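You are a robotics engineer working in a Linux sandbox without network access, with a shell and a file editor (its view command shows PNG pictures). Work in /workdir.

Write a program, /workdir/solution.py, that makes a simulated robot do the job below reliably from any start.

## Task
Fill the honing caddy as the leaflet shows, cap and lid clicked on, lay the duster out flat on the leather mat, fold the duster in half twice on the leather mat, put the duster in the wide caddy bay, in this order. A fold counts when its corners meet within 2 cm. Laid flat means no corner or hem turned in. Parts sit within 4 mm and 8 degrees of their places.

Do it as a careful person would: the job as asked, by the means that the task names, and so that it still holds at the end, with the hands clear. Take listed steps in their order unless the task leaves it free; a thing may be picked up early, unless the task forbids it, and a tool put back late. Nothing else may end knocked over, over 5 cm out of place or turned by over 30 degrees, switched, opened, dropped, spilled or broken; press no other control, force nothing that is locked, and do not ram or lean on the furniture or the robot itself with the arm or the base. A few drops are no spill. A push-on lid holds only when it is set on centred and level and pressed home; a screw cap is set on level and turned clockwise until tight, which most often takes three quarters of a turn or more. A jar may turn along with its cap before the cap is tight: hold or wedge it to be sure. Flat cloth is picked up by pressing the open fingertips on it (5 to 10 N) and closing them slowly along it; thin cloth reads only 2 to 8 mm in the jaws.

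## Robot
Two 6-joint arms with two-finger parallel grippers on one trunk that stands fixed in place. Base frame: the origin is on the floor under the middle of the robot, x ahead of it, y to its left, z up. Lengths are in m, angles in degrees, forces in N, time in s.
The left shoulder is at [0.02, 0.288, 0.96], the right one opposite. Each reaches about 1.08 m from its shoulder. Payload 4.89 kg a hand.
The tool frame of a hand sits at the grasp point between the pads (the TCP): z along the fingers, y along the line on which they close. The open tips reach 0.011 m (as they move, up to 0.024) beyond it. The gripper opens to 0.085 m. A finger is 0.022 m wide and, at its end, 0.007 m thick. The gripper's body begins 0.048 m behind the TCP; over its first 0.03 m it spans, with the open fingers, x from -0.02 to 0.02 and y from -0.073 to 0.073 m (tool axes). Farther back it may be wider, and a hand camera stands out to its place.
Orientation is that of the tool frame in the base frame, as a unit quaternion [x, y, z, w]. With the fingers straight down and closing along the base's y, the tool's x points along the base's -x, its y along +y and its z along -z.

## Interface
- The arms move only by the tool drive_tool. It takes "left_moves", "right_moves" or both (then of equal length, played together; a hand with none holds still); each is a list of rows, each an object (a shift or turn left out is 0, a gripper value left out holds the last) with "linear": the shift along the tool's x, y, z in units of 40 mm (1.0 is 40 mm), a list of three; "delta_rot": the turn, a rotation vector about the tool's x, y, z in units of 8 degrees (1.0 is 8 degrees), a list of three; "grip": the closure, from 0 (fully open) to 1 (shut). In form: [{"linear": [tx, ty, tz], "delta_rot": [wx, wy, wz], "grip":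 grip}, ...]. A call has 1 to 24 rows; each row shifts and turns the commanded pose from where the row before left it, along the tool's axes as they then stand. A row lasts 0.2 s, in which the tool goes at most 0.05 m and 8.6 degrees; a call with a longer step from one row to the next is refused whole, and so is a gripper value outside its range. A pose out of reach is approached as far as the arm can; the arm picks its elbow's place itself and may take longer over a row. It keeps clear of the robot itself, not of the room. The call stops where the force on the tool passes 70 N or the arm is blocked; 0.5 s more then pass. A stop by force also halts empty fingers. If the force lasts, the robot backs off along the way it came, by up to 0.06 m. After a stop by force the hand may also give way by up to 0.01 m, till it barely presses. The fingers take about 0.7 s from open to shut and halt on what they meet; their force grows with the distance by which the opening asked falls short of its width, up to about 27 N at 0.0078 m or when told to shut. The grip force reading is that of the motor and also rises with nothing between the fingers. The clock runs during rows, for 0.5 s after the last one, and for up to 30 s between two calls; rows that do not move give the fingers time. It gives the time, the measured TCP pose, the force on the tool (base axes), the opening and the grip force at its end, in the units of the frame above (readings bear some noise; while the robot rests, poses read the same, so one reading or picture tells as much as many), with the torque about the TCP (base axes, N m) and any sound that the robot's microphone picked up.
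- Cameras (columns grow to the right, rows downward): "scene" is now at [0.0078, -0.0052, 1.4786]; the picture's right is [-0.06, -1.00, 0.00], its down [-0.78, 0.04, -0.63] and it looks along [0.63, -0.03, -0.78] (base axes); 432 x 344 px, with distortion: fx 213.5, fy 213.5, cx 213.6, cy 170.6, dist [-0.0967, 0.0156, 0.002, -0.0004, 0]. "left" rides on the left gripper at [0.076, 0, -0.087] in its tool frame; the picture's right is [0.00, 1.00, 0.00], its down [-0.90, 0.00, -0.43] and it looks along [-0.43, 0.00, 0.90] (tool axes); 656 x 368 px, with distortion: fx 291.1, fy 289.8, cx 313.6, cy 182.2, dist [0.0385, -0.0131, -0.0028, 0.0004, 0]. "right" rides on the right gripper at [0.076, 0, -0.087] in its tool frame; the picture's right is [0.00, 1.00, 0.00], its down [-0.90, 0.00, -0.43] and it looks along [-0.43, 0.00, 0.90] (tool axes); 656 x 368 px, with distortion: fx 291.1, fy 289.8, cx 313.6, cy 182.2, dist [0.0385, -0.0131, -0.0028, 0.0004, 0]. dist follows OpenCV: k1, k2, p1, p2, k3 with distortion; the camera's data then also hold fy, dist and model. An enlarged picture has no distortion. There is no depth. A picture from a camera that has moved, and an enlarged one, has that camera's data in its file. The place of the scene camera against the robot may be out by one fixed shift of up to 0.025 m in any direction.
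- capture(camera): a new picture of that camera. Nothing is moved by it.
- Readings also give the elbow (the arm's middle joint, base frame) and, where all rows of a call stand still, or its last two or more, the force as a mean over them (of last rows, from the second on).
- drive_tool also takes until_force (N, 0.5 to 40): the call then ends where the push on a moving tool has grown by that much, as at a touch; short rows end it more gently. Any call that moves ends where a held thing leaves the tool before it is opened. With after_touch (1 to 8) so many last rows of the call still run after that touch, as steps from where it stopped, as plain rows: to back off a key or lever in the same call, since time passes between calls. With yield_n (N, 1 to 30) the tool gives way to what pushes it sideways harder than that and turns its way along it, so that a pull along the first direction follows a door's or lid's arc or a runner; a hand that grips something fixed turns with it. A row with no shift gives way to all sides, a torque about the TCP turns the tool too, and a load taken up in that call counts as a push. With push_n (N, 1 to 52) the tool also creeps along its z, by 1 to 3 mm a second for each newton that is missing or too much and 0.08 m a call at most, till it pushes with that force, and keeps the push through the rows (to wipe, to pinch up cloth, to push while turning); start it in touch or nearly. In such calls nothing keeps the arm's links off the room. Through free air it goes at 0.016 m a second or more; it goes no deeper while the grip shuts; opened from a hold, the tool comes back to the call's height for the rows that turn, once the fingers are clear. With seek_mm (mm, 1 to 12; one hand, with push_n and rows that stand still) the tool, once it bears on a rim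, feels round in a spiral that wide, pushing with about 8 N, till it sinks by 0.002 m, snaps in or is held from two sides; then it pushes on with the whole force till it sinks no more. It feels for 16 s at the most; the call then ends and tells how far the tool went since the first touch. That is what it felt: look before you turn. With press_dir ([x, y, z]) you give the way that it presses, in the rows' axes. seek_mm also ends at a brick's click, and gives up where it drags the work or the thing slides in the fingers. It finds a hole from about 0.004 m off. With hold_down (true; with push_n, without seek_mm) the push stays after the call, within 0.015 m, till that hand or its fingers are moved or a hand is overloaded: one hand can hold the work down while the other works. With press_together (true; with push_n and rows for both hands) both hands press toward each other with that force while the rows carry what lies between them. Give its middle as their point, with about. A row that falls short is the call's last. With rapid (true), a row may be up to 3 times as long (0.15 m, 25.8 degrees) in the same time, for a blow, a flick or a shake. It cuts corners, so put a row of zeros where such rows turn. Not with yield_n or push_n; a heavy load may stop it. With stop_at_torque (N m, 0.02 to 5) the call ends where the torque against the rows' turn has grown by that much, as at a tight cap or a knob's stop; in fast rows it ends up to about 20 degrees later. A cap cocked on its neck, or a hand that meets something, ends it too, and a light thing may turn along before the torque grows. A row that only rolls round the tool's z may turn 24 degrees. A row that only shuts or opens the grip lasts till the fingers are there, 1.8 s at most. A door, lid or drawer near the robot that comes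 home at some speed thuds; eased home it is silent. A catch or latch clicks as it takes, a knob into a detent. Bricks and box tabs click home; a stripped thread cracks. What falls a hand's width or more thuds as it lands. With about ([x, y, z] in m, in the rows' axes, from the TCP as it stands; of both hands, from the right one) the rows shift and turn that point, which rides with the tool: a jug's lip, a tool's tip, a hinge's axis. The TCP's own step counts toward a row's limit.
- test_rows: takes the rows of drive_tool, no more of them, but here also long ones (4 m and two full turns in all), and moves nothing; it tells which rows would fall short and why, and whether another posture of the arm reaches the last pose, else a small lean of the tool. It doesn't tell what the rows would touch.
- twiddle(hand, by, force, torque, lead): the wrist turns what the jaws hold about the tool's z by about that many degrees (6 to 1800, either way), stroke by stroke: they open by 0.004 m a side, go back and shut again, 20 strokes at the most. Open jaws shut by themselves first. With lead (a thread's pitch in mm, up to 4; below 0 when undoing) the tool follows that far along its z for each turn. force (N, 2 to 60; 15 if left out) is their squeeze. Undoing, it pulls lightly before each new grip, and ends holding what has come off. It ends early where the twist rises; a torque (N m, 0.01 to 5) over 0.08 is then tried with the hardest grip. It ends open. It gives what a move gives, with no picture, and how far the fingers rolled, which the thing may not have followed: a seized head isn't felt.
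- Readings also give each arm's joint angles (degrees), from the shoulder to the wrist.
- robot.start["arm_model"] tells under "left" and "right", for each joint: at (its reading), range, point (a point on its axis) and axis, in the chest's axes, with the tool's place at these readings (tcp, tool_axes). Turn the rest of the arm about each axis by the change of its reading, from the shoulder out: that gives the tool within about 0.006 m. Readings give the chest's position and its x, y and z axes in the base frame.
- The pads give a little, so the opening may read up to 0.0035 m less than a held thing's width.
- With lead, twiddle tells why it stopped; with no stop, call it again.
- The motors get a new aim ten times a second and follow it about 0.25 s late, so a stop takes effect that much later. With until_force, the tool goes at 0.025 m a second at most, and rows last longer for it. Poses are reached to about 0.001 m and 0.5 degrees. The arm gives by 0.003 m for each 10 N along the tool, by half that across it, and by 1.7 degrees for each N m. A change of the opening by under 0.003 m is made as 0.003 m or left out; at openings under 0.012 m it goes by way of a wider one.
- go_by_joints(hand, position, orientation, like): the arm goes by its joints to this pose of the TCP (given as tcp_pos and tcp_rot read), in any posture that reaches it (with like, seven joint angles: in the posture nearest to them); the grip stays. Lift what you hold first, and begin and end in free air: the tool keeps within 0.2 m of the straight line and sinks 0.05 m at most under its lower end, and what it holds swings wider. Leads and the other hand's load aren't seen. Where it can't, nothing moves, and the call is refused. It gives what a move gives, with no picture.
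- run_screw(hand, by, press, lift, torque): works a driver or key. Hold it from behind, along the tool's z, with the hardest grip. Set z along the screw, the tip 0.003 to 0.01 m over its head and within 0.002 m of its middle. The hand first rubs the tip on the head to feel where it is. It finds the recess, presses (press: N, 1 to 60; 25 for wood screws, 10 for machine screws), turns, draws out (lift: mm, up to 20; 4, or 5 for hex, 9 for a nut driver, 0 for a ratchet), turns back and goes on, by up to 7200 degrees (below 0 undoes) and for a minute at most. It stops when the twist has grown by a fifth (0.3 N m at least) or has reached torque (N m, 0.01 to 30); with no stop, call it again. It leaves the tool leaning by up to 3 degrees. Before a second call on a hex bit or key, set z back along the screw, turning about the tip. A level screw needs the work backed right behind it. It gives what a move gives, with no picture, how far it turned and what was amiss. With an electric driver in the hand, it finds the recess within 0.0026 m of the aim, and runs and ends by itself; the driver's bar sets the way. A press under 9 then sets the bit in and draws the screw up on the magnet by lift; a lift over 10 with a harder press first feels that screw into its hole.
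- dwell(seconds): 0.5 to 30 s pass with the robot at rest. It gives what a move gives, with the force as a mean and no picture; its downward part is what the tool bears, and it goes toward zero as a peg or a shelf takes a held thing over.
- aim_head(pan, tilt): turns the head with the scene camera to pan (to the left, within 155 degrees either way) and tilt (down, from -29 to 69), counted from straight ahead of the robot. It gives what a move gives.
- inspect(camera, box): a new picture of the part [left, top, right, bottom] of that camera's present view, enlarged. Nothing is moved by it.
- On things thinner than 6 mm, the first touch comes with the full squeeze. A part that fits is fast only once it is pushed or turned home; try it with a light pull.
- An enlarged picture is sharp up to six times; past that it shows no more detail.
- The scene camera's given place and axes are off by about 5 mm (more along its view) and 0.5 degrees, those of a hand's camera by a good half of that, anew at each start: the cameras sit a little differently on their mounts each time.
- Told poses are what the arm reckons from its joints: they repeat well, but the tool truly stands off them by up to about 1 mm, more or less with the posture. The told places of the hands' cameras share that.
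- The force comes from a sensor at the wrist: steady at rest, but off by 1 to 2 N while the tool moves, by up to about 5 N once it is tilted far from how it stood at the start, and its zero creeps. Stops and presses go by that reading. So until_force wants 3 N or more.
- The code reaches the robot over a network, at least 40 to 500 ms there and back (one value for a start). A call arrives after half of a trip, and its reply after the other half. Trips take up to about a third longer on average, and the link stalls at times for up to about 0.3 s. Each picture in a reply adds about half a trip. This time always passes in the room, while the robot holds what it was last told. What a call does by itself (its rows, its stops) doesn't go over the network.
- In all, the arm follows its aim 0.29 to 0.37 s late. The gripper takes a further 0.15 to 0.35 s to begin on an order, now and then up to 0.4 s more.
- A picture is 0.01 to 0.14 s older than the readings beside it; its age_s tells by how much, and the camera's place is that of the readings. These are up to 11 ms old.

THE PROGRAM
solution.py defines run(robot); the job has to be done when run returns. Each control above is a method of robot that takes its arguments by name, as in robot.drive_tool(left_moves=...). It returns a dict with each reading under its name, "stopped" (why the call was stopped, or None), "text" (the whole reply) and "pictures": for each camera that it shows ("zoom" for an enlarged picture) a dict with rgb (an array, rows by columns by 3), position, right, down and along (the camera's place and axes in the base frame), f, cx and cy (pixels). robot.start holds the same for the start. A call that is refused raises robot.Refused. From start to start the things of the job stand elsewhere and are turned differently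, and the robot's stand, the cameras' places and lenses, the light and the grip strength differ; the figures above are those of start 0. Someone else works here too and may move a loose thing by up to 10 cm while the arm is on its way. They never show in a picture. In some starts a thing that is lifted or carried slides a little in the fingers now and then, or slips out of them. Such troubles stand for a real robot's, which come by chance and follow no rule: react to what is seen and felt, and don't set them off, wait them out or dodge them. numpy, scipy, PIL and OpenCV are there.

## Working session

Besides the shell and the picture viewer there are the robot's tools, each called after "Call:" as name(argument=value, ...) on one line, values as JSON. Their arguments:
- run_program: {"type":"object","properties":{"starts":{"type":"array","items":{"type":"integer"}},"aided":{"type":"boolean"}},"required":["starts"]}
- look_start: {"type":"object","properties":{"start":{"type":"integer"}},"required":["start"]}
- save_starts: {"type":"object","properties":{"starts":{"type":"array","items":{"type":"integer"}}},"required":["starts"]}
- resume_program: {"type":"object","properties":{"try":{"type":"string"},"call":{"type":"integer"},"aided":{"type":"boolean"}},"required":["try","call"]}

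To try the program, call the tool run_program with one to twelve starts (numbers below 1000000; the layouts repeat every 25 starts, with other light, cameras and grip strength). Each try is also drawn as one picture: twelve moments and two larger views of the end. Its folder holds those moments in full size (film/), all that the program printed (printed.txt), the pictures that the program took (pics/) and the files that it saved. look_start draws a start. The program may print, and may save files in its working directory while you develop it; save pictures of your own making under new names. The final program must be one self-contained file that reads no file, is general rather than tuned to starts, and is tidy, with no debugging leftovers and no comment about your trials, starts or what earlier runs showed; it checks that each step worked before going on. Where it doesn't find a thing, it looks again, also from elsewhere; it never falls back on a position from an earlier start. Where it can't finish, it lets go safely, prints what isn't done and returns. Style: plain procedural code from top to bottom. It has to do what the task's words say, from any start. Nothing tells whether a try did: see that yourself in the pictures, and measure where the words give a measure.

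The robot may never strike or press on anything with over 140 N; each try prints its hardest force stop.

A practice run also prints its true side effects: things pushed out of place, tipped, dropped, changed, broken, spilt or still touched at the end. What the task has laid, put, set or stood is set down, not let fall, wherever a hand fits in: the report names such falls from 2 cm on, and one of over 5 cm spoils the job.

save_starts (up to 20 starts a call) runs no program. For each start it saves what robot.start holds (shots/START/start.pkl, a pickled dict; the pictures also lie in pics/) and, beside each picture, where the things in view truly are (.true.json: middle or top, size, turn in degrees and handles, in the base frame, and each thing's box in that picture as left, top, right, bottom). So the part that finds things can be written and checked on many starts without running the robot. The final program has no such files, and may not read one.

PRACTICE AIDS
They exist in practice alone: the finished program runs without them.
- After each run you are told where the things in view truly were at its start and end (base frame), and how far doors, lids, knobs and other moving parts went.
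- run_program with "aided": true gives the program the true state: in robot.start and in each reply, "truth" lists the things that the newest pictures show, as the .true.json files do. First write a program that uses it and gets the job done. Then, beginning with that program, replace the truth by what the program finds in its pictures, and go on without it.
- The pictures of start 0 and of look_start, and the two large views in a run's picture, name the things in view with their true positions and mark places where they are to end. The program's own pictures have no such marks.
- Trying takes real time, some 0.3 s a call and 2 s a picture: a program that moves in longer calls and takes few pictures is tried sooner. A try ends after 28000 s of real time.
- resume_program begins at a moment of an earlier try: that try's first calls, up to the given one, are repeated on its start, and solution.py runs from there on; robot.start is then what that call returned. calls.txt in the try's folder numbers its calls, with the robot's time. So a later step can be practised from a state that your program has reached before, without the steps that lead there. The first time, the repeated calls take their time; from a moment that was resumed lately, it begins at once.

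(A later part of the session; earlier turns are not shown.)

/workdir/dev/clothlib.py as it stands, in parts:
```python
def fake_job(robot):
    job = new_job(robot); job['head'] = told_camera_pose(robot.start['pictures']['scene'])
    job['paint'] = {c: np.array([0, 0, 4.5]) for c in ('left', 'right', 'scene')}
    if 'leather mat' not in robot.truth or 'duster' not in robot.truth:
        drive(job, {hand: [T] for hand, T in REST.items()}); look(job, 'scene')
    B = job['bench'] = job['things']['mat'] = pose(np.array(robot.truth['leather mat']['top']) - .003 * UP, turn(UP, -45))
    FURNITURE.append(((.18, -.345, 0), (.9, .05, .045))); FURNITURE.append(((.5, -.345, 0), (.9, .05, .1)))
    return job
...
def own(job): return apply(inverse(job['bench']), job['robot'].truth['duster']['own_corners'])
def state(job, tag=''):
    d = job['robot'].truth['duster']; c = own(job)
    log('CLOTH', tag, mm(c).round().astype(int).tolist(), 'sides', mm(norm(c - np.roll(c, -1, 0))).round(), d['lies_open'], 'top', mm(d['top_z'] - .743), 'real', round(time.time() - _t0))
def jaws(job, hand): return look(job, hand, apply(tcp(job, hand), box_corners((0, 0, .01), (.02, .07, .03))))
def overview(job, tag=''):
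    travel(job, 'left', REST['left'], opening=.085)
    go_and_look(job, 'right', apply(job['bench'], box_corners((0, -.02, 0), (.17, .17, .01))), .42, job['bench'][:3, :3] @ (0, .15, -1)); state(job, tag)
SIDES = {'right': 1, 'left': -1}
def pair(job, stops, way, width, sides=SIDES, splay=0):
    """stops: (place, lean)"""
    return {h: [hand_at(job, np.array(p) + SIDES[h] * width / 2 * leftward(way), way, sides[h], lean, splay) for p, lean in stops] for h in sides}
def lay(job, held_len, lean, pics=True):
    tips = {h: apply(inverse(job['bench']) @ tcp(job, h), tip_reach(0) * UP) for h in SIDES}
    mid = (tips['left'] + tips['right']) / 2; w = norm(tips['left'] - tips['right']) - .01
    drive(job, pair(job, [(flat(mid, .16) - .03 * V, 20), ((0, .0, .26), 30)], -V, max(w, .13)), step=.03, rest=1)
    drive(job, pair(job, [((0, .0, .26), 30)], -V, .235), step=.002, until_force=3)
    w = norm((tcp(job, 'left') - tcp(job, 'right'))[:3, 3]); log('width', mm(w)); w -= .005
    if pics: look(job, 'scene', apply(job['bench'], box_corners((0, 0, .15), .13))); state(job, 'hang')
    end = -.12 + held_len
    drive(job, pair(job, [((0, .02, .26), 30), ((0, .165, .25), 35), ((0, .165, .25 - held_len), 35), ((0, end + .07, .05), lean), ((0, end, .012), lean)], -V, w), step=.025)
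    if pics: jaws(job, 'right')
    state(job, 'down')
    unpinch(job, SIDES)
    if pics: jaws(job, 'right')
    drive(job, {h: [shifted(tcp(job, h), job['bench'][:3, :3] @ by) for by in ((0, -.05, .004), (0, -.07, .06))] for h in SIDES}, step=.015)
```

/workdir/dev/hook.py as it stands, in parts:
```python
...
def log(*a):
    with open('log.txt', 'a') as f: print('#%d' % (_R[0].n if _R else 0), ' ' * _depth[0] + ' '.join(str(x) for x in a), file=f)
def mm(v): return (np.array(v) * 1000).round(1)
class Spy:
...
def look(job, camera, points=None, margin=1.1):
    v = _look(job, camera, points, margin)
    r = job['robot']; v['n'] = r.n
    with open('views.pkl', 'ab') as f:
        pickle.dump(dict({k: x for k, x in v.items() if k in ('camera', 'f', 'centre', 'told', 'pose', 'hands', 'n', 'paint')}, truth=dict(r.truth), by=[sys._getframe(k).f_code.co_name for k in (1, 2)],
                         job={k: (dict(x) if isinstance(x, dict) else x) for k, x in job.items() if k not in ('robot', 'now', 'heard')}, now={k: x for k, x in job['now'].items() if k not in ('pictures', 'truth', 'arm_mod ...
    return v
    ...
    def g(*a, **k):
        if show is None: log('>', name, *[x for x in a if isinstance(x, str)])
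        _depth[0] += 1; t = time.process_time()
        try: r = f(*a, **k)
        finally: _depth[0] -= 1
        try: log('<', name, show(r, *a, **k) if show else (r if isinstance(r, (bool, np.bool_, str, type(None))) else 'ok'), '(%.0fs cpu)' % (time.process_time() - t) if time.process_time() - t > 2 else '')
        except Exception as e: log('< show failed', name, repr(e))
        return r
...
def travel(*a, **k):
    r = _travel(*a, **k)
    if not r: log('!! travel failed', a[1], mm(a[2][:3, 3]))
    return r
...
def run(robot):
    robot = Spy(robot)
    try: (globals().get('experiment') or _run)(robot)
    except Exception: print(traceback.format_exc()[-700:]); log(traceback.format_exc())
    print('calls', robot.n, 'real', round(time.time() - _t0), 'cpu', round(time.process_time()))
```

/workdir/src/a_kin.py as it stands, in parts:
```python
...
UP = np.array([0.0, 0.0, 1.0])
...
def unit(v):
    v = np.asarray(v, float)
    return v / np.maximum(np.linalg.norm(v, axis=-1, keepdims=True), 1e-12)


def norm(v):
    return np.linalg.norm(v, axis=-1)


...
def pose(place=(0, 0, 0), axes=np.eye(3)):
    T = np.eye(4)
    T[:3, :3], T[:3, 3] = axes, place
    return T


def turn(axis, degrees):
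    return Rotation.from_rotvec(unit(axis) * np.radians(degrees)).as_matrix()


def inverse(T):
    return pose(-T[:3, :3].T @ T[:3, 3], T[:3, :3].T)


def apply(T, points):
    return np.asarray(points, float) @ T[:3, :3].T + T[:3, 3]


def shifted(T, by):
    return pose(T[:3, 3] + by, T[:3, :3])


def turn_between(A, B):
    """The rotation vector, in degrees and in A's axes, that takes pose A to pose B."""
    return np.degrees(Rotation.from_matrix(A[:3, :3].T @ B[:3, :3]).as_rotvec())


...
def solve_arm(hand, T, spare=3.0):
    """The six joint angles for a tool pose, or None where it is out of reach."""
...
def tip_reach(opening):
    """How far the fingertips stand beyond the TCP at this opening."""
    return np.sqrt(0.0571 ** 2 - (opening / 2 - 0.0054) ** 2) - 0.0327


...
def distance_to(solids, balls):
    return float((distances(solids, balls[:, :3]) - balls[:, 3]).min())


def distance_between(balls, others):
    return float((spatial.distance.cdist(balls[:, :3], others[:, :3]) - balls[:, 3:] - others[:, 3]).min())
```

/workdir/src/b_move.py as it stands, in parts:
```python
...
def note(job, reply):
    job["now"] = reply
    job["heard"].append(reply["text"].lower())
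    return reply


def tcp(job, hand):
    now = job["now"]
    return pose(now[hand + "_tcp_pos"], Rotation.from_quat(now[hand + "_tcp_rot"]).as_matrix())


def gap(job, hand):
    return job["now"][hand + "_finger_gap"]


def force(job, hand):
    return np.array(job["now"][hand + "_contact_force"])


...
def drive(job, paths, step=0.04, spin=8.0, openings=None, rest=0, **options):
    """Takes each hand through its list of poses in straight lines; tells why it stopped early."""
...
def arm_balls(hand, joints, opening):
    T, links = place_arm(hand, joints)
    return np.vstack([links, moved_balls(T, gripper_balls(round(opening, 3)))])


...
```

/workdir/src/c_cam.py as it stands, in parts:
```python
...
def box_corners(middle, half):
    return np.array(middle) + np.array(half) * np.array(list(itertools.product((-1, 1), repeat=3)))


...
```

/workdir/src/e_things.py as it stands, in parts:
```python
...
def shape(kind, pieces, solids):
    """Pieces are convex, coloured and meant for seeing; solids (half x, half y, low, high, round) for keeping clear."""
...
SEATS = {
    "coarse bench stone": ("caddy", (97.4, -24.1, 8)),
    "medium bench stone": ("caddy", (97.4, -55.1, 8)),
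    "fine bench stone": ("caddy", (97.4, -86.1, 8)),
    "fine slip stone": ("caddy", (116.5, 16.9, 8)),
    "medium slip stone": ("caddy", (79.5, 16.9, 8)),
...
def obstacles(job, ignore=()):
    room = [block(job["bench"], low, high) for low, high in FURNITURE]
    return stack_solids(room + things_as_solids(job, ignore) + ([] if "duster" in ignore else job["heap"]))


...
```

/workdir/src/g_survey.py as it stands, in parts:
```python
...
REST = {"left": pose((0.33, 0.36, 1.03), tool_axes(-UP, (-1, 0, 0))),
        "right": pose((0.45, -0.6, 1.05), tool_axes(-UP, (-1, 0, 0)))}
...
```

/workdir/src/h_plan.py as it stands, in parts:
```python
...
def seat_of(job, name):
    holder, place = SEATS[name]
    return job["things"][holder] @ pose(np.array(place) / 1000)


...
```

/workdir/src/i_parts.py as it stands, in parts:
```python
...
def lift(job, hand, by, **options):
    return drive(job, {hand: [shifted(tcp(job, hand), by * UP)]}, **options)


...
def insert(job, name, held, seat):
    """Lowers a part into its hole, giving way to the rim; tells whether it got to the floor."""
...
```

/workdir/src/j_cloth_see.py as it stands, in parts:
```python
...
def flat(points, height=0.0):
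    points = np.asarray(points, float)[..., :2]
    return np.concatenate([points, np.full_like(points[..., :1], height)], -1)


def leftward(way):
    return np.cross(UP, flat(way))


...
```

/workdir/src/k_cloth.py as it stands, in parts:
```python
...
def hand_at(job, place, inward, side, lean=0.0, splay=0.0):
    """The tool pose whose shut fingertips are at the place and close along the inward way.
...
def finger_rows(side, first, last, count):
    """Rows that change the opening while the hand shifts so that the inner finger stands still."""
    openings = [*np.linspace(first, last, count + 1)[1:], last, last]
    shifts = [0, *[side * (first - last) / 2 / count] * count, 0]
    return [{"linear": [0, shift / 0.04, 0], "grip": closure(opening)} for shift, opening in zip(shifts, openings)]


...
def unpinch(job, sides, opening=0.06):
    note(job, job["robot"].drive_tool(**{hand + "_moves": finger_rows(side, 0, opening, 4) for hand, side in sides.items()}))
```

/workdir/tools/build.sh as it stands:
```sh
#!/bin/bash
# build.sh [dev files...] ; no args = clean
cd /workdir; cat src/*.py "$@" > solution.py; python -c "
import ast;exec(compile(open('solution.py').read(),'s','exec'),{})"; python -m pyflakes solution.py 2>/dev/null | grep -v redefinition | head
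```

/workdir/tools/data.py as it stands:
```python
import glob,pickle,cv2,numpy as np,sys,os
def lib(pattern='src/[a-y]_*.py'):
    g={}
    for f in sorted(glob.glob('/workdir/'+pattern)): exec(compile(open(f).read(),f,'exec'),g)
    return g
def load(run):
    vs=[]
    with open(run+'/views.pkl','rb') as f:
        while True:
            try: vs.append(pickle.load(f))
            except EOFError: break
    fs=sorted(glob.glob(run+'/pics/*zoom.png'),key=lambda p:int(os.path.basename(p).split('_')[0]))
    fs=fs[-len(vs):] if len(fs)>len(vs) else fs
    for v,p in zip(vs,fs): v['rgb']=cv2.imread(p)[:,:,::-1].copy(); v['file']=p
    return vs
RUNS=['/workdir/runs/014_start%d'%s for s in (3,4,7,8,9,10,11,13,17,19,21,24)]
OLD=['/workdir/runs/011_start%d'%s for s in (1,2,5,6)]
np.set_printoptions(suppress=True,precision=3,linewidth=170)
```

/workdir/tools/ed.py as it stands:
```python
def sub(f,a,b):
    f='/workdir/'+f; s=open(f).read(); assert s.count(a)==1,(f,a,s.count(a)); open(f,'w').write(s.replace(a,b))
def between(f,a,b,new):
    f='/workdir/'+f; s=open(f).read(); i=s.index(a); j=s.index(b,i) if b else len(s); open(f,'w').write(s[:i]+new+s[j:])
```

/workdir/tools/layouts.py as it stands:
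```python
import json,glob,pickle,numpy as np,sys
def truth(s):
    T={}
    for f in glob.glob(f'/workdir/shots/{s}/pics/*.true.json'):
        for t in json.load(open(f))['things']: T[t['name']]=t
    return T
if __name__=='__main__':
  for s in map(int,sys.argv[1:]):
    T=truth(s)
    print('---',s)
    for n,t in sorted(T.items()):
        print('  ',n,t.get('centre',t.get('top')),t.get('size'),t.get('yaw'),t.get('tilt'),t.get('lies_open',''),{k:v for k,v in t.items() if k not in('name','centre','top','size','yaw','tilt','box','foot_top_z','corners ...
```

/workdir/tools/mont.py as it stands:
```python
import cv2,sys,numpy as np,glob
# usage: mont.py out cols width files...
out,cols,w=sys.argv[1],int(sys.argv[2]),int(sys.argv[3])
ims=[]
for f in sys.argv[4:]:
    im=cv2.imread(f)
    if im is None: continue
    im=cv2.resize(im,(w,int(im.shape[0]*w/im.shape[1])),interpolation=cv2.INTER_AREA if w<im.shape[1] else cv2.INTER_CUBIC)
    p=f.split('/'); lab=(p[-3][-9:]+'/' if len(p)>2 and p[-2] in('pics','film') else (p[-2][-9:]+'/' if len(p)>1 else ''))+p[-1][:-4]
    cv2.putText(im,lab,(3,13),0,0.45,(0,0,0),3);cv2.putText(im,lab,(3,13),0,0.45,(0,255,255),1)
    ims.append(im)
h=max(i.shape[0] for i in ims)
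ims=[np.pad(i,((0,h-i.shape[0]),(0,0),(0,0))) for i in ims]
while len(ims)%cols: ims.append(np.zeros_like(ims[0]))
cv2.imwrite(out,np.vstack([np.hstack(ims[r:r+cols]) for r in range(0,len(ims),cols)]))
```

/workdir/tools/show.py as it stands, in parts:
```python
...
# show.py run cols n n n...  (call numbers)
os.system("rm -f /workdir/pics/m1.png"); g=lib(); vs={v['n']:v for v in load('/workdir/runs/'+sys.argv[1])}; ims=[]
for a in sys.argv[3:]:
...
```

View /workdir/pics/m1.png

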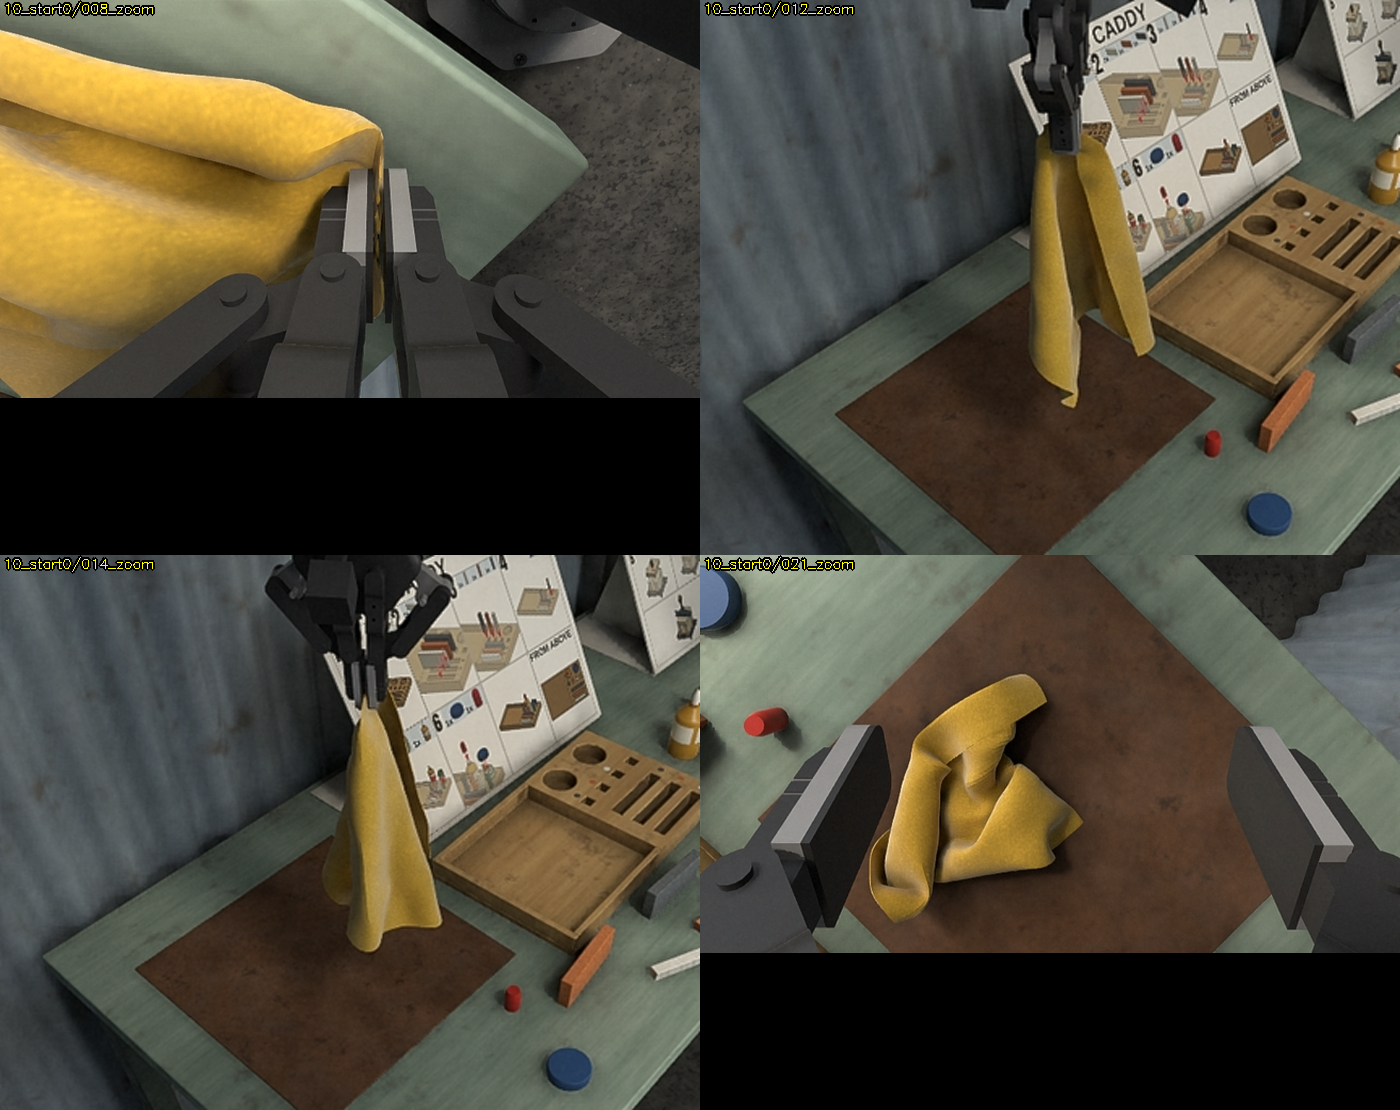

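```bash
cd /workdir && cat runs/013_start1/printed.txt; tail -3 runs/013_start1/calls.txt | cut -c1-150; rm -f pics/m1.png; python tools/mont.py pics/m1.png 2 600 $(ls runs/013_start1/pics/*zoom.png | tail -4)
cat > dev/t_reach.py <<'EOF'
import sys; sys.path.insert(0,'/workdir/tools')
from layouts import truth
from data import *
globals().update(lib())
U,V=np.eye(3)[:2]
JOBS=[]
for s in range(25):
    T=truth(s); B=pose(np.array(T['leather mat']['top'])-.003*UP,turn(UP,-45)); c=T['honing caddy']
    job={'bench':B,'things':{'mat':B,'caddy':pose(np.array(c['centre'])-.015*UP,turn(UP,c['yaw']))},'heap':[]}
    for n in SEATS: job['things'][n]=seat_of(job,n)
    job['solids']=obstacles(job); JOBS.append(job)
def check(job,poses,op=.03):
    balls={}; bend=180
    for h,T in poses.items():
        j=solve_arm(h,T)
        if j is None: return h[0]
        balls[h]=arm_balls(h,j,op); bend=min(bend,j[2])
    return min(distance_to(job['solids'],b[b[:,3]>.008]) for b in balls.values()), distance_between(*balls.values()) if len(balls)>1 else 1, bend
def pairs(job,p,way,w,lean,sides=None,splay=0):
    sr=1 if leftward(way)@(U-V)>0 else -1; S={'right':sr,'left':-sr}; sides=sides or S
    return {h:hand_at(job,np.array(p)+S[h]*w/2*leftward(way),way,sides[h],lean,splay) for h in S}
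def summary(f):
    r=[check(j,f(j)) for j in JOBS]; bad=''.join(x for x in r if isinstance(x,str)); r=np.array([x for x in r if not isinstance(x,str)])
    return 'l%d r%d'%(bad.count('l'),bad.count('r'))*bool(bad)+(' room %d mate %d bend %d'%tuple(r.min(0)*[1000,1000,1]) if len(r) else '')
if __name__=='__main__':
  for way,nm in ((-V,'-v'),(-U,'-u')):
    for s,h in ((.165,.25),(.14,.21),(.12,.2),(.08,.2),(.09,.003),(0,.12),(0,.26),(-.08,.012),(-.16,.22)):
        print(nm,s,h,*['| %d:%s'%(l,summary(lambda j:pairs(j,flat(-s*way,h),way,.216,l))) for l in (-20,0,25,45,60)])
EOF
python dev/t_reach.py
```

```text
0.04 closed 0.7648 [0.5 1.3 9.1] 0.0019 lifted 0.0019
  cloth [[28, -243, 6], [4, -291, -3], [-192, -332, -2], [-95, -171, 15]] 0.42 0.796 # 5 33 11.9
0.04 closed 0.7657 [ 0.6 -1.3  8.1] 0.0037 lifted 0.0019
  cloth [[26, -244, 9], [5, -288, -1], [-168, -310, 14], [-95, -171, 16]] 0.41 0.797 # 10 94 29.4
  cloth [[40, -113, 144], [4, -173, 89], [-4, -177, 253], [-15, -21, 258]] 0.21 1.037 # 12 116 34.6
   #13 t=36.2 stopped in row 4 (right hand): the force on the tool changed by as much as was asked; the commanded pose now lies on the row's line, as far along as the tool got
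0.15393911133951635 -2.616295090390226 2.7577164466275352
  cloth [[35, -113, 145], [1, -175, 89], [-5, -179, 253], [-16, -18, 258]] 0.22 1.037 # 14 124 36.2
  cloth [[57, -10, 4], [72, -42, 1], [-101, -83, 1], [-121, 83, 1]] 0.63 0.77 # 16 158 43.7
  cloth [[57, -10, 4], [72, -42, 1], [-108, -95, 1], [-126, 89, 4]] 0.65 0.767 # 20 173 47.8
21 50.2 s drive_tool
22 52.2 s drive_tool
23 52.4 s inspect
-v 0.165 0.25 | -20:l0 r25 | 0:l0 r25 | 25:l0 r12 room 28 mate 99 bend 28 | 45: room 64 mate 103 bend 21 | 60: room 66 mate 108 bend 38
-v 0.14 0.21 | -20:l0 r25 | 0:l0 r25 | 25:l0 r8 room 49 mate 98 bend 27 | 45: room 68 mate 102 bend 38 | 60: room 71 mate 107 bend 49
-v 0.12 0.2 | -20:l0 r25 | 0:l0 r24 room -21 mate 99 bend 20 | 25:l0 r7 room 58 mate 97 bend 25 | 45: room 77 mate 101 bend 46 | 60: room 80 mate 106 bend 55
-v 0.08 0.2 | -20:l0 r25 | 0:l0 r12 room 9 mate 97 bend 10 | 25: room 81 mate 95 bend 33 | 45: room 103 mate 99 bend 59 | 60: room 109 mate 105 bend 66
-v 0.09 0.003 | -20:l0 r25 | 0:l0 r12 room -34 mate 97 bend 31 | 25: room 16 mate 95 bend 38 | 45: room 21 mate 99 bend 56 | 60: room -28 mate 105 bend 58
-v 0 0.12 | -20:l0 r12 room 28 mate 99 bend 12 | 0: room 75 mate 93 bend 22 | 25: room 112 mate 89 bend 65 | 45: room 80 mate 93 bend 80 | 60: room 56 mate 102 bend 84
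-v 0 0.26 | -20:l0 r24 room 0 mate 99 bend 15 | 0:l0 r8 room 69 mate 93 bend 26 | 25: room 155 mate 89 bend 55 | 45: room 195 mate 93 bend 75 | 60: room 182 mate 102 bend 83
-v -0.08 0.012 | -20: room 58 mate 96 bend 20 | 0: room 30 mate 88 bend 60 | 25: room 22 mate 82 bend 85 | 45: room 37 mate 85 bend 95 | 60: room -8 mate 95 bend 96
-v -0.16 0.22 | -20: room 122 mate 91 bend 37 | 0: room 192 mate 80 bend 67 | 25: room 217 mate 71 bend 89 | 45: room 212 mate 71 bend 91 | 60: room 201 mate 82 bend 92
-u 0.165 0.25 | -20:l25 r0 | 0:l14 r0 room -29 mate 89 bend 12 | 25: room -35 mate 74 bend 20 | 45: room 13 mate 81 bend 52 | 60: room 7 mate 93 bend 62
-u 0.14 0.21 | -20:l25 r0 | 0:l2 r0 room -39 mate 76 bend 10 | 25: room -9 mate 71 bend 38 | 45: room 16 mate 78 bend 61 | 60: room 11 mate 91 bend 68
-u 0.12 0.2 | -20:l25 r0 | 0:l1 r0 room -38 mate 74 bend 23 | 25: room 0 mate 69 bend 46 | 45: room 18 mate 76 bend 66 | 60: room 13 mate 89 bend 69
-u 0.08 0.2 | -20:l14 r0 room -32 mate 92 bend 15 | 0:l1 r0 room -34 mate 71 bend 41 | 25: room 1 mate 65 bend 57 | 45: room 24 mate 70 bend 67 | 60: room 19 mate 85 bend 68
-u 0.09 0.003 | -20:l9 r0 room -40 mate 88 bend 12 | 0: room 14 mate 72 bend 24 | 25: room 22 mate 66 bend 62 | 45: room 23 mate 72 bend 71 | 60: room -15 mate 86 bend 69
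-u 0 0.12 | -20:l1 r0 room 0 mate 75 bend 43 | 0: room 17 mate 62 bend 52 | 25: room 34 mate 55 bend 68 | 45: room 38 mate 58 bend 68 | 60: room 35 mate 71 bend 66
-u 0 0.26 | -20:l1 r0 room -38 mate 75 bend 20 | 0: room -26 mate 62 bend 36 | 25: room -15 mate 55 bend 57 | 45: room 23 mate 58 bend 59 | 60: room 35 mate 71 bend 60
-u -0.08 0.012 | -20: room 19 mate 68 bend 52 | 0: room 33 mate 53 bend 71 | 25: room 48 mate 42 bend 69 | 45: room 37 mate 42 bend 64 | 60: room 8 mate 53 bend 60
-u -0.16 0.22 | -20: room -20 mate 58 bend 58 | 0: room -3 mate 42 bend 56 | 25: room 21 mate 28 bend 52 | 45: room 59 mate 23 bend 48 | 60: room 59 mate 26 bend 43
```

View /workdir/pics/m1.png

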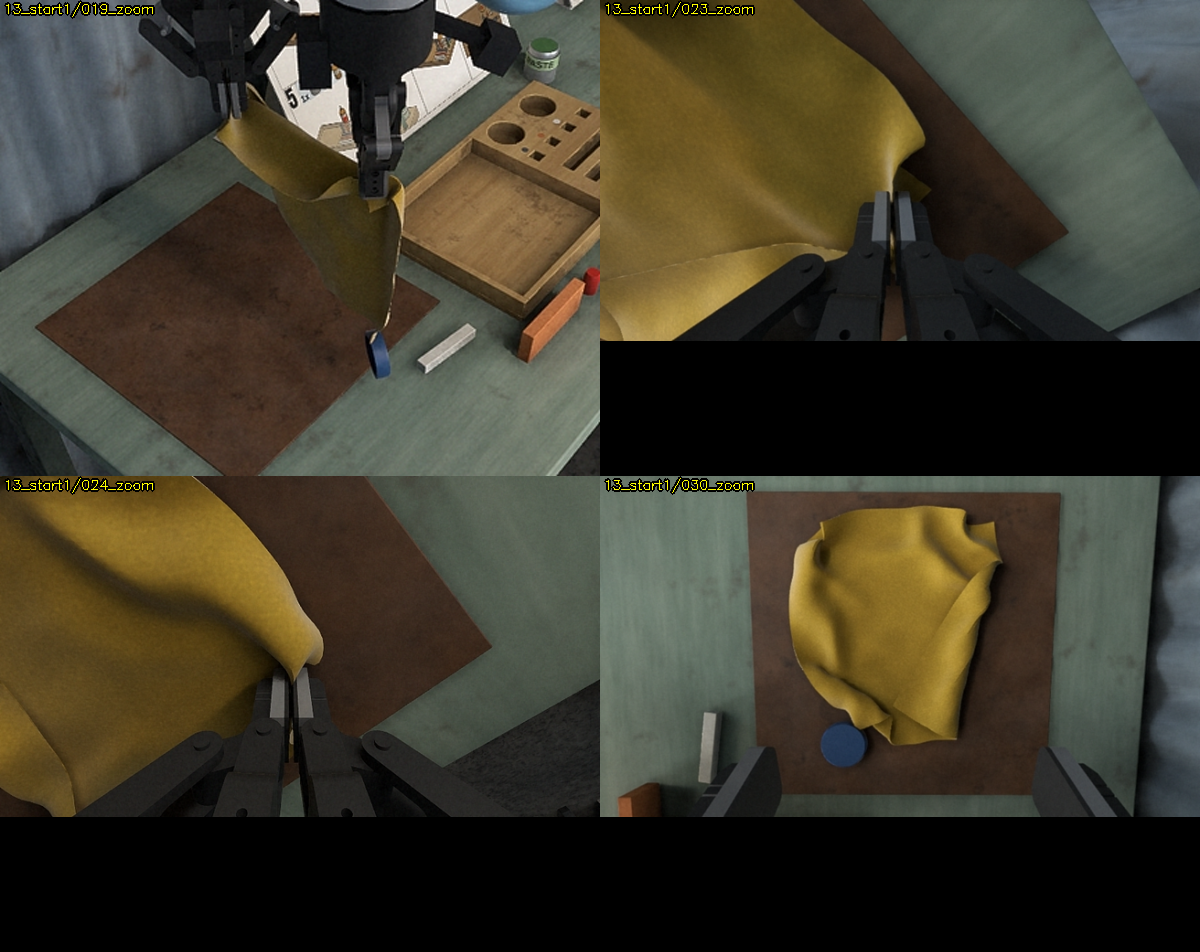

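```bash
cd /workdir && python - <<'EOF'
import sys; sys.path.insert(0,'tools')
from ed import *
between('dev/clothlib.py',"SIDES = {",None,'''SIDES = {'right': 1, 'left': -1}
def pair(job, stops, width, sides=SIDES, splay=0):
    """stops: (place, way, lean)"""
    return {h: [hand_at(job, np.array(p) + SIDES[h] * width / 2 * leftward(way), way, sides[h], lean, splay) for p, way, lean in stops] for h in sides}
def tq(job, h): return tcp(job, h)[:3, :3].T @ np.array(job['now'][h + '_ft_torque'])
STILL = {'linear': [0, 0, 0]}
def pinch(job, holds, sides, opening, moving=True, push=8, count=7):
    starts = {hand: T @ pose([0, -sides[hand] * opening / 2, 0]) for hand, T in holds.items()}
    for hand, T in starts.items():
        if not travel(job, hand, shifted(T, 0.06 * UP), opening, ignore=["duster"], rest=0): return False
    drive(job, {hand: [shifted(T, 0.015 * UP)] for hand, T in starts.items()}, step=0.02)
    drive(job, {hand: [shifted(T, 0.001 * UP)] for hand, T in starts.items()}, step=0.005, until_force=4)
    note(job, job["robot"].drive_tool(**{h + '_moves': [STILL] * 4 for h in holds}, push_n=push))
    t = {h: mm(tq(job, h)[:2] / max(1, force(job, h)[2])) for h in holds}
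    rows = {h + "_moves": finger_rows(sides[h] * moving, opening, 0, count) + [STILL] for h in holds}
    note(job, job["robot"].drive_tool(**rows, push_n=push)); g = {h: gap(job, h) for h in holds}
    drive(job, {h: [shifted(tcp(job, h), 0.025 * UP)] for h in holds}, step=0.01)
    log('PINCH', opening, moving, push, *['%s arm%s g%.1f>%.1f' % (h[0], t[h], 1000 * g[h], 1000 * gap(job, h)) for h in holds])
    return all(gap(job, hand) > 0.0014 for hand in holds)
def drop(job, hands):
    unpinch(job, {h: SIDES[h] for h in hands}, .03); drive(job, {h: [shifted(tcp(job, h), .05 * UP)] for h in hands})
def lay(job, held_len, lean=45, pics=True):
    tips = {h: apply(inverse(job['bench']) @ tcp(job, h), tip_reach(0) * UP) for h in SIDES}
    mid = (tips['left'] + tips['right']) / 2; w = norm(tips['left'] - tips['right']) - .01
    way = -leftward(unit(tips['right'] - tips['left']))
    top = ((.03, -.03, .25), -U, 45)
    assert not drive(job, pair(job, [(flat(mid, .16) + .03 * way, way, 35), top], max(w, .15)), step=.03, rest=1)
    drive(job, pair(job, [top], .235), step=.002, until_force=3)
    w = norm((tcp(job, 'left') - tcp(job, 'right'))[:3, 3]); log('width', mm(w)); w -= .005
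    if pics: look(job, 'scene', apply(job['bench'], box_corners((0, 0, .15), .13))); state(job, 'hang')
    end = -.12 + held_len
    assert not drive(job, pair(job, [top, ((.155, 0, .265 - held_len), -U, 45), ((.155, 0, .25 - held_len), -U, 45), ((end + .07, 0, .05), -U, lean), ((end, 0, .012), -U, lean)], w), step=.025)
    if pics: jaws(job, 'right')
    state(job, 'down')
    unpinch(job, SIDES)
    if pics: jaws(job, 'right')
    drive(job, {h: [shifted(tcp(job, h), job['bench'][:3, :3] @ by) for by in ((-.05, 0, .004), (-.07, 0, .06))] for h in SIDES}, step=.015)
''')
sub('dev/clothlib.py',".42, job",".38, job")
EOF
cat > dev/cloth2.py <<'EOF'
def experiment(robot):
    job = fake_job(robot); c = own(job); state(job)
    if c[3][0] > -.1:
      for tilt in (0, -.5, -1, -2, .5, 1, 2, 4):
        T = hand_at(job, (0, -.05, .004), -U, 1, tilt)
        travel(job, 'right', shifted(T, .02 * UP), .04); drive(job, {'right': [T]}, step=.005, until_force=4)
        note(job, robot.drive_tool(right_moves=[STILL] * 6, push_n=8)); log('TILT', tilt, mm(tq(job, 'right')), force(job, 'right'), turn_between(T, tcp(job, 'right')))
      for k in range(2):
        note(job, robot.drive_tool(right_moves=[STILL] * 10, push_n=8, yield_n=1)); log('YIELD', mm(tq(job, 'right')), force(job, 'right'), turn_between(T, tcp(job, 'right')))
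      lift(job, 'right', .08); travel(job, 'right', REST['right'])
    for k in range(3):
        c = own(job); h30 = unit(flat(c[0] - c[3])); i3 = turn(UP, -100) @ h30
        if pinch(job, {'left': hand_at(job, flat(c[3]) + .05 * i3 + .012 * h30, i3, -1)}, SIDES, .04, False): break
        drop(job, ['left']); jaws(job, 'left')
    jaws(job, 'left')
    for k in range(3):
        c = own(job); i0 = unit(-U - (.1, -.1, .3)[k] * V)
        if pinch(job, {'right': hand_at(job, flat(c[0]) + .05 * i0, i0, 1)}, SIDES, .04, False): break
        jaws(job, 'right'); drop(job, ['right'])
    jaws(job, 'right')
    lay(job, .04, 45); overview(job, 'first')
    for opening, flap, lean in ((.04, .01, 45), (.03, .01, 45)):
        c = own(job); far = c[np.argsort(c[:, 0])[2:]]; far = far[np.argsort(-far[:, 1])]
        along = unit(flat(far[1] - far[0])); way = -leftward(along)
        holds = {h: hand_at(job, flat(p, .003) + (opening + flap) * way - SIDES[h] * .012 * along, way, SIDES[h]) for h, p in (('right', far[1]), ('left', far[0]))}
        ok = pinch(job, holds, SIDES, opening); jaws(job, 'right')
        if ok: lay(job, opening + flap, lean)
        else: drop(job, SIDES)
        overview(job, 'again')
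EOF
tools/build.sh dev/hook.py dev/clothlib.py dev/cloth2.py
```

```text
(no output)
```

Call:
run_program(starts=[3,11], aided=true)

```text
start 3: the program ran to its end; ended at 158 s after 78 calls; force stops 0; side effects: none; picture: runs/020_start3/film.png
truly, at the start (base frame, m): honing caddy middle [0.903, -0.193, 0.755], turned -47.0 degrees; coarse bench stone middle [0.779, -0.276, 0.761], turned -46.0 degrees; coarse slip stone middle [0.856, -0.391, 0.746], turned 0.0 degrees; medium bench stone middle [0.69, -0.197, 0.761], turned -41.0 degrees; medium slip stone middle [0.752, -0.324, 0.746], turned -135.0 degrees; fine bench stone middle [0.873, -0.358, 0.761], turned -46.0 degrees; fine slip stone middle [0.663, -0.233, 0.746], turned 0.0 degrees; brass wire brush middle [0.96, -0.434, 0.746], turned -139.0 degrees; honing oil bottle middle [1.024, -0.451, 0.79], turned 156.0 degrees; polishing paste pot middle [1.1, -0.368, 0.764], turned -112.0 degrees; nozzle cap middle [0.669, -0.046, 0.754], turned -24.0 degrees; paste pot lid middle [0.584, -0.115, 0.746], turned -23.0 degrees; duster middle [0.492, 0.023, 0.754], its own corners [[0.6, -0.018, 0.749], [0.553, -0.046, 0.744], [0.377, 0.07, 0.741], [0.547, 0.117, 0.741]], 41% lying open; leather mat top [0.721, 0.163, 0.743], turned -45.0 degrees; wide caddy bay top [0.853, -0.139, 0.748], turned -47.0 degrees
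truly, at the end (base frame, m): honing caddy middle [0.903, -0.193, 0.755], turned -47.0 degrees; coarse bench stone middle [0.779, -0.276, 0.761], turned -46.0 degrees; coarse slip stone middle [0.856, -0.391, 0.746], turned 0.0 degrees; medium bench stone middle [0.69, -0.197, 0.761], turned -41.0 degrees; medium slip stone middle [0.752, -0.324, 0.746], turned -135.0 degrees; fine bench stone middle [0.873, -0.358, 0.761], turned -46.0 degrees; fine slip stone middle [0.663, -0.233, 0.746], turned 0.0 degrees; brass wire brush middle [0.96, -0.434, 0.746], turned -139.0 degrees; honing oil bottle middle [1.024, -0.451, 0.79], turned 156.0 degrees; nozzle cap middle [0.669, -0.046, 0.754], turned -24.0 degrees; paste pot lid middle [0.584, -0.115, 0.746], turned -23.0 degrees; duster middle [0.698, 0.149, 0.748], its own corners [[0.61, 0.139, 0.766], [0.687, 0.003, 0.744], [0.848, 0.167, 0.744], [0.728, 0.259, 0.753]], 66% lying open; leather mat top [0.721, 0.163, 0.743], turned -45.0 degrees; wide caddy bay top [0.853, -0.139, 0.748], turned -47.0 degrees
calls 78 real 436 cpu 2

start 11: the program ran to its end; ended at 176 s after 77 calls; force stops 0; side effects: none; picture: runs/020_start11/film.png
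truly, at the start (base frame, m): honing caddy middle [0.821, -0.231, 0.755], turned -49.0 degrees; coarse bench stone middle [0.493, -0.235, 0.761], turned -40.0 degrees; coarse slip stone middle [0.815, -0.481, 0.746], turned -135.0 degrees; medium bench stone middle [0.658, -0.284, 0.761], turned -31.0 degrees; medium slip stone middle [0.701, -0.416, 0.746], turned -135.0 degrees; fine bench stone middle [0.748, -0.381, 0.761], turned -60.0 degrees; fine slip stone middle [0.608, -0.299, 0.746], turned 0.0 degrees; brass wire brush middle [0.898, -0.546, 0.746], turned -152.0 degrees; honing oil bottle middle [0.984, -0.411, 0.79], turned 106.0 degrees; polishing paste pot middle [1.078, -0.456, 0.764], turned 125.0 degrees; nozzle cap middle [0.617, -0.135, 0.754], turned -137.0 degrees; paste pot lid middle [0.533, -0.185, 0.746], turned 18.0 degrees; duster middle [0.415, -0.044, 0.756], its own corners [[0.51, -0.093, 0.754], [0.453, -0.107, 0.746], [0.275, -0.004, 0.742], [0.494, 0.047, 0.744]], 44% lying open; leather mat top [0.651, 0.092, 0.743], turned -45.0 degrees; wide caddy bay top [0.772, -0.176, 0.748], turned -49.0 degrees
truly, at the end (base frame, m): honing caddy middle [0.821, -0.231, 0.755], turned -49.0 degrees; coarse bench stone middle [0.493, -0.235, 0.761], turned -40.0 degrees; coarse slip stone middle [0.815, -0.481, 0.746], turned -135.0 degrees; medium bench stone middle [0.658, -0.284, 0.761], turned -31.0 degrees; medium slip stone middle [0.701, -0.416, 0.746], turned -135.0 degrees; fine bench stone middle [0.748, -0.381, 0.761], turned -60.0 degrees; fine slip stone middle [0.608, -0.299, 0.746], turned 0.0 degrees; brass wire brush middle [0.898, -0.546, 0.746], turned -152.0 degrees; honing oil bottle middle [0.984, -0.411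, 0.79], turned 106.0 degrees; nozzle cap middle [0.608, -0.127, 0.749], turned -136.0 degrees; paste pot lid middle [0.533, -0.185, 0.746], turned 18.0 degrees; duster middle [0.561, -0.03, 0.753], its own corners [[0.497, 0.109, 0.75], [0.657, -0.038, 0.744], [0.546, -0.061, 0.741], [0.603, -0.047, 0.744]], 38% lying open; leather mat top [0.651, 0.092, 0.743], turned -45.0 degrees; wide caddy bay top [0.772, -0.176, 0.748], turned -49.0 degrees
calls 77 real 342 cpu 2
```

```bash
cd /workdir && cat > tools/lg.sh <<'EOF'
#!/bin/bash
for r in "$@"; do echo "== $r"; grep -E -v '^#[0-9]* +\. [^!]*$' /workdir/runs/$r/log.txt | grep -v ': touch$' | cut -c1-${W:-170}; done
EOF
chmod +x tools/lg.sh
cat > tools/pic.py <<'EOF'
import sys; sys.path.insert(0,'/workdir/tools')
from data import *
# pic.py cols height run sel... ; sel = call number or name of the calling function
os.system("rm -f /workdir/pics/m1.png"); ims=[]; c,H=int(sys.argv[1]),int(sys.argv[2]); W=H*16//9+2
for a in sys.argv[3:]:
    if a[0]=='0' and '_' in a or 'start' in a: vs=load('/workdir/runs/'+a); run=a; continue
    for v in vs:
        if str(v['n']) in a.split(',') or set(a.split(','))&set(v['by']) or a=='all':
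            im=v['rgb'][:,:,::-1]; im=cv2.resize(im,(int(im.shape[1]*H/im.shape[0]),H),interpolation=cv2.INTER_AREA); im=np.pad(im,((0,0),(0,W-im.shape[1]),(0,0)))
            cv2.putText(im,'%s #%d'%(run[4:],v['n']),(3,13),0,.45,(255,255,255),1); ims.append(im)
while len(ims)%c: ims.append(0*ims[0])
cv2.imwrite('/workdir/pics/m1.png',np.vstack([np.hstack(ims[k:k+c]) for k in range(0,len(ims),c)]))
EOF
tools/lg.sh 020_start3 020_start11 | awk '!(/TILT|YIELD/ && ++n>10)'; python tools/pic.py 4 230 020_start3 all
```

```text
== 020_start3
#0 CLOTH  [[42, -214, 9], [29, -267, 4], [-178, -309, 1], [-90, -156, 1]] sides [ 55. 211. 176. 145.] 0.41 top 45.0 real 0
#3 TILT 0 [  0.2 169.7 -10. ] [-1.7 -0.9  8.2] [0.  0.  0.1]
#6 TILT -0.5 [113.6 154.8  51.1] [-2.6 -3.7  8.9] [0.2 0.1 0.2]
#9 TILT -1 [154.8 170.1  22.2] [0.5 0.3 7.9] [ 0.  -0.3 -0.3]
#12 TILT -2 [206.3 231.2  37.4] [-2.2 -2.8  8.8] [0.3 0.2 0.3]
#15 TILT 0.5 [-42.5 183.8 -20.4] [-1.8 -0.9  8.5] [-0.4  0.  -0. ]
#18 TILT 1 [-183.9  183.4  -32.5] [-0.9 -0.7  7. ] [-0.3  0.1 -0. ]
#21 TILT 2 [-276.1  203.7  -35.8] [-1.1 -1.6  7.9] [-0.2 -0.1 -0.1]
#24 TILT 4 [-205.3  147.3  -18.8] [0.2 0.5 7.9] [-0.3 -0.2 -0.1]
#25 YIELD [-106.   -21.3    1.3] [0.8 1.7 7.6] [-0.9 -0.1 -0.1]
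#26 YIELD [-169.6  -42.7    9.8] [0.3 0.4 7.3] [-2.8  0.4 -0.2]
#34 PINCH 0.04 False 8 l arm[14.1  1.5] g4.8>2.0
#41 PINCH 0.04 False 8 r arm[-14.5  20.1] g2.4>2.4
#44 width 137.8
#45 CLOTH hang [[33, -100, 251], [81, -121, 68], [35, 70, 49], [46, 46, 248]] sides [190. 198. 201. 146.] 0.11 top 263.0 real 251
#47 CLOTH down [[-79, -71, 11], [84, -138, 4], [115, 91, 4], [-66, 75, 12]] sides [177. 231. 183. 146.] 0.7 top 26.0 real 277
#50 . 106.3 {} l8 [666.3 313.2 843.3] F[-0.9  1.7 -0.3] g60.4 r8 [564.2 217.3 849.3] F[ 0.3 -0.5 -4.2] g60.4 !! left hand out of reach, approached as far as the arm can: 
#50 !! travel failed left [ 330.  360. 1030.]
#52 CLOTH first [[-67, -101, 32], [83, -139, 4], [110, 93, 4], [-74, 67, 13]] sides [157. 234. 187. 170.] 0.73 top 29.0 real 311
#59 . 123.1 {} l3 [824.1 182.5 788.8] F[ 0.  -0.3 -0.3] g2.0 r3 [659.1  52.9 788.2] F[0.8 0.7 0.5] g0.0 !! stopped in row 3 (right hand): the held thing left the tool
#59 PINCH 0.04 True 8 r arm[ 5.5 13. ] g0.0>0.0 l arm[  1.8 -14.5] g2.0>2.0
#65 CLOTH again [[-62, -96, 25], [88, -138, 4], [97, 93, 4], [-63, 73, 13]] sides [157. 231. 161. 169.] 0.67 top 30.0 real 374
#72 . 147.6 {} l3 [818.5 180.7 788. ] F[ 0.2 -0.4 -0.4] g2.4 r3 [666.8  39.9 788.6] F[0.6 0.2 0.3] g0.0 !! stopped in row 3 (right hand): the held thing left the tool
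#72 PINCH 0.03 True 8 r arm[-7.  16.3] g0.0>0.0 l arm[ 4.3 -4.6] g2.4>2.4
#78 CLOTH again [[-62, -96, 26], [89, -137, 4], [87, 93, 4], [-63, 73, 13]] sides [158. 230. 152. 169.] 0.66 top 30.0 real 436
== 020_start11
#0 CLOTH  [[31, -230, 14], [1, -281, 6], [-198, -334, 2], [-79, -143, 4]] sides [ 59. 206. 225. 141.] 0.44 top 52.0 real 0
#0 !! travel failed right [615.6  56.6 788.1]
#4 . 22.1 {'until_force': 4} r24 [600.8 -55.2 845.2] F[0.2 0.  0.2] g85.3 !! right hand out of reach, approached as far as the arm can: row 18 (row 18: the arm would meet
#5 . 23.3 {'until_force': 4} r20 [600.8 -55.3 845.3] F[ 0.  -0.1  0.3] g85.3 !! right hand out of reach, approached as far as the arm can: row 1 (row 1: the arm would mee
#6 !! travel failed right [615.8  56.5 788.1]
#7 . 27.2 {'until_force': 4} r24 [601.7 -45.1 820.7] F[-0.2 -0.1  0. ] g85.3 !! right hand out of reach, approached as far as the arm can: row 3 (row 3: the arm would mee
#9 !! travel failed right [615.9  56.3 788.1]
#10 . 32.8 {'until_force': 4} r20 [606.4 -22.2 793. ] F[ 0.  -0.2 -0.1] g85.3 !! right hand out of reach, approached as far as the arm can: row 4 (row 4: the arm would me
#12 . 36.9 {'rapid': True} r2 [613.5  41.2 784.9] F[ 0.1  0.1 -1. ] g40.3 !! right hand out of reach, approached as far as the arm can: row 1 (row 1: the arm would meet t
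#12 !! travel failed right [616.2  56.  788.1]
#24 . 58.9 {'rapid': True} r2 [614.9  57.1 779.9] F[-0.4  0.3  0. ] g40.3 !! right hand out of reach, approached as far as the arm can: row 1 (row 1: the arm would meet t
#24 !! travel failed right [614.5  57.8 788.1]
#29 . 70.1 {} r2 [614.8  57.3 785.9] F[0.  0.5 0.1] g40.3 !! right hand out of reach, approached as far as the arm can: row 1 (row 1: the arm would meet the other arm; sh
#29 !! travel failed right [ 450. -600. 1050.]
#30 . 72.1 {'rapid': True} l8 [ 558.9   45.6 1086. ] F[-0.3 -4.6 11.3] g42.0 !! left hand out of reach, approached as far as the arm can: row 1 (row 1: the arm would meet
#30 !! travel failed left [465.4  36.9 824.1]
#31 . 75.0 {} l6 [ 557.9   61.8 1085.4] F[-3.3 -4.3 10.6] g31.3 !! the right forearm leant on something, up to 15 N
#32 . 76.4 {} l2 [ 558.7   62.4 1130. ] F[ 0.2 -0.3 -0.5] g30.4 !! the right forearm leant on something, up to 10 N
#34 . 79.1 {'rapid': True} l8 [ 551.5   56.  1092.3] F[ 0.3 -0.2  0.7] g40.3 !! left hand out of reach, approached as far as the arm can: row 2 (row 2: the arm would meet
#34 !! travel failed left [465.4  36.9 824.1]
#38 . 86.0 {'rapid': True} l7 [ 530.9   63.4 1085.4] F[-0.6  0.5  0.2] g40.3 !! left hand out of reach, approached as far as the arm can: row 2 (row 2: the arm would meet
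#38 !! travel failed left [465.4  36.9 824.1]
#48 PINCH 0.04 False 8 r arm[-17.9  11.1] g6.1>2.0
#52 width 234.8
#53 CLOTH hang [[38, -136, 256], [78, -155, 80], [-47, -218, 1], [-18, -162, 92]] sides [182. 161. 111. 175.] 0.14 top 263.0 real 245
#55 CLOTH down [[-70, -105, 19], [96, -88, 4], [34, -182, 1], [64, -132, 4]] sides [167. 112.  59. 138.] 0.35 top 30.0 real 275
#61 CLOTH first [[-121, -97, 10], [96, -88, 4], [34, -182, 1], [64, -132, 4]] sides [217. 113.  59. 189.] 0.38 top 29.0 real 300
#63 . 148.4 {'rapid': True} l12 [636.7  61.5 889.3] F[1.9 5.3 2.3] g40.3 !! left hand out of reach, approached as far as the arm can: row 11 (row 11: the arm would meet t
#63 !! travel failed left [640.2 -10.4 827.1]
#69 CLOTH again [[-121, -97, 10], [96, -88, 4], [34, -182, 1], [64, -132, 4]] sides [217. 113.  59. 189.] 0.38 top 29.0 real 323
#71 . 165.2 {'rapid': True} l12 [636.7  56.9 892.1] F[1.  2.9 1.4] g29.6 !! left hand out of reach, approached as far as the arm can: row 11 (row 11: the arm would meet t
#71 !! travel failed left [641.1 -15.3 827.1]
#77 CLOTH again [[-121, -97, 10], [96, -88, 4], [34, -182, 1], [64, -132, 4]] sides [217. 113.  59. 189.] 0.38 top 29.0 real 342
```

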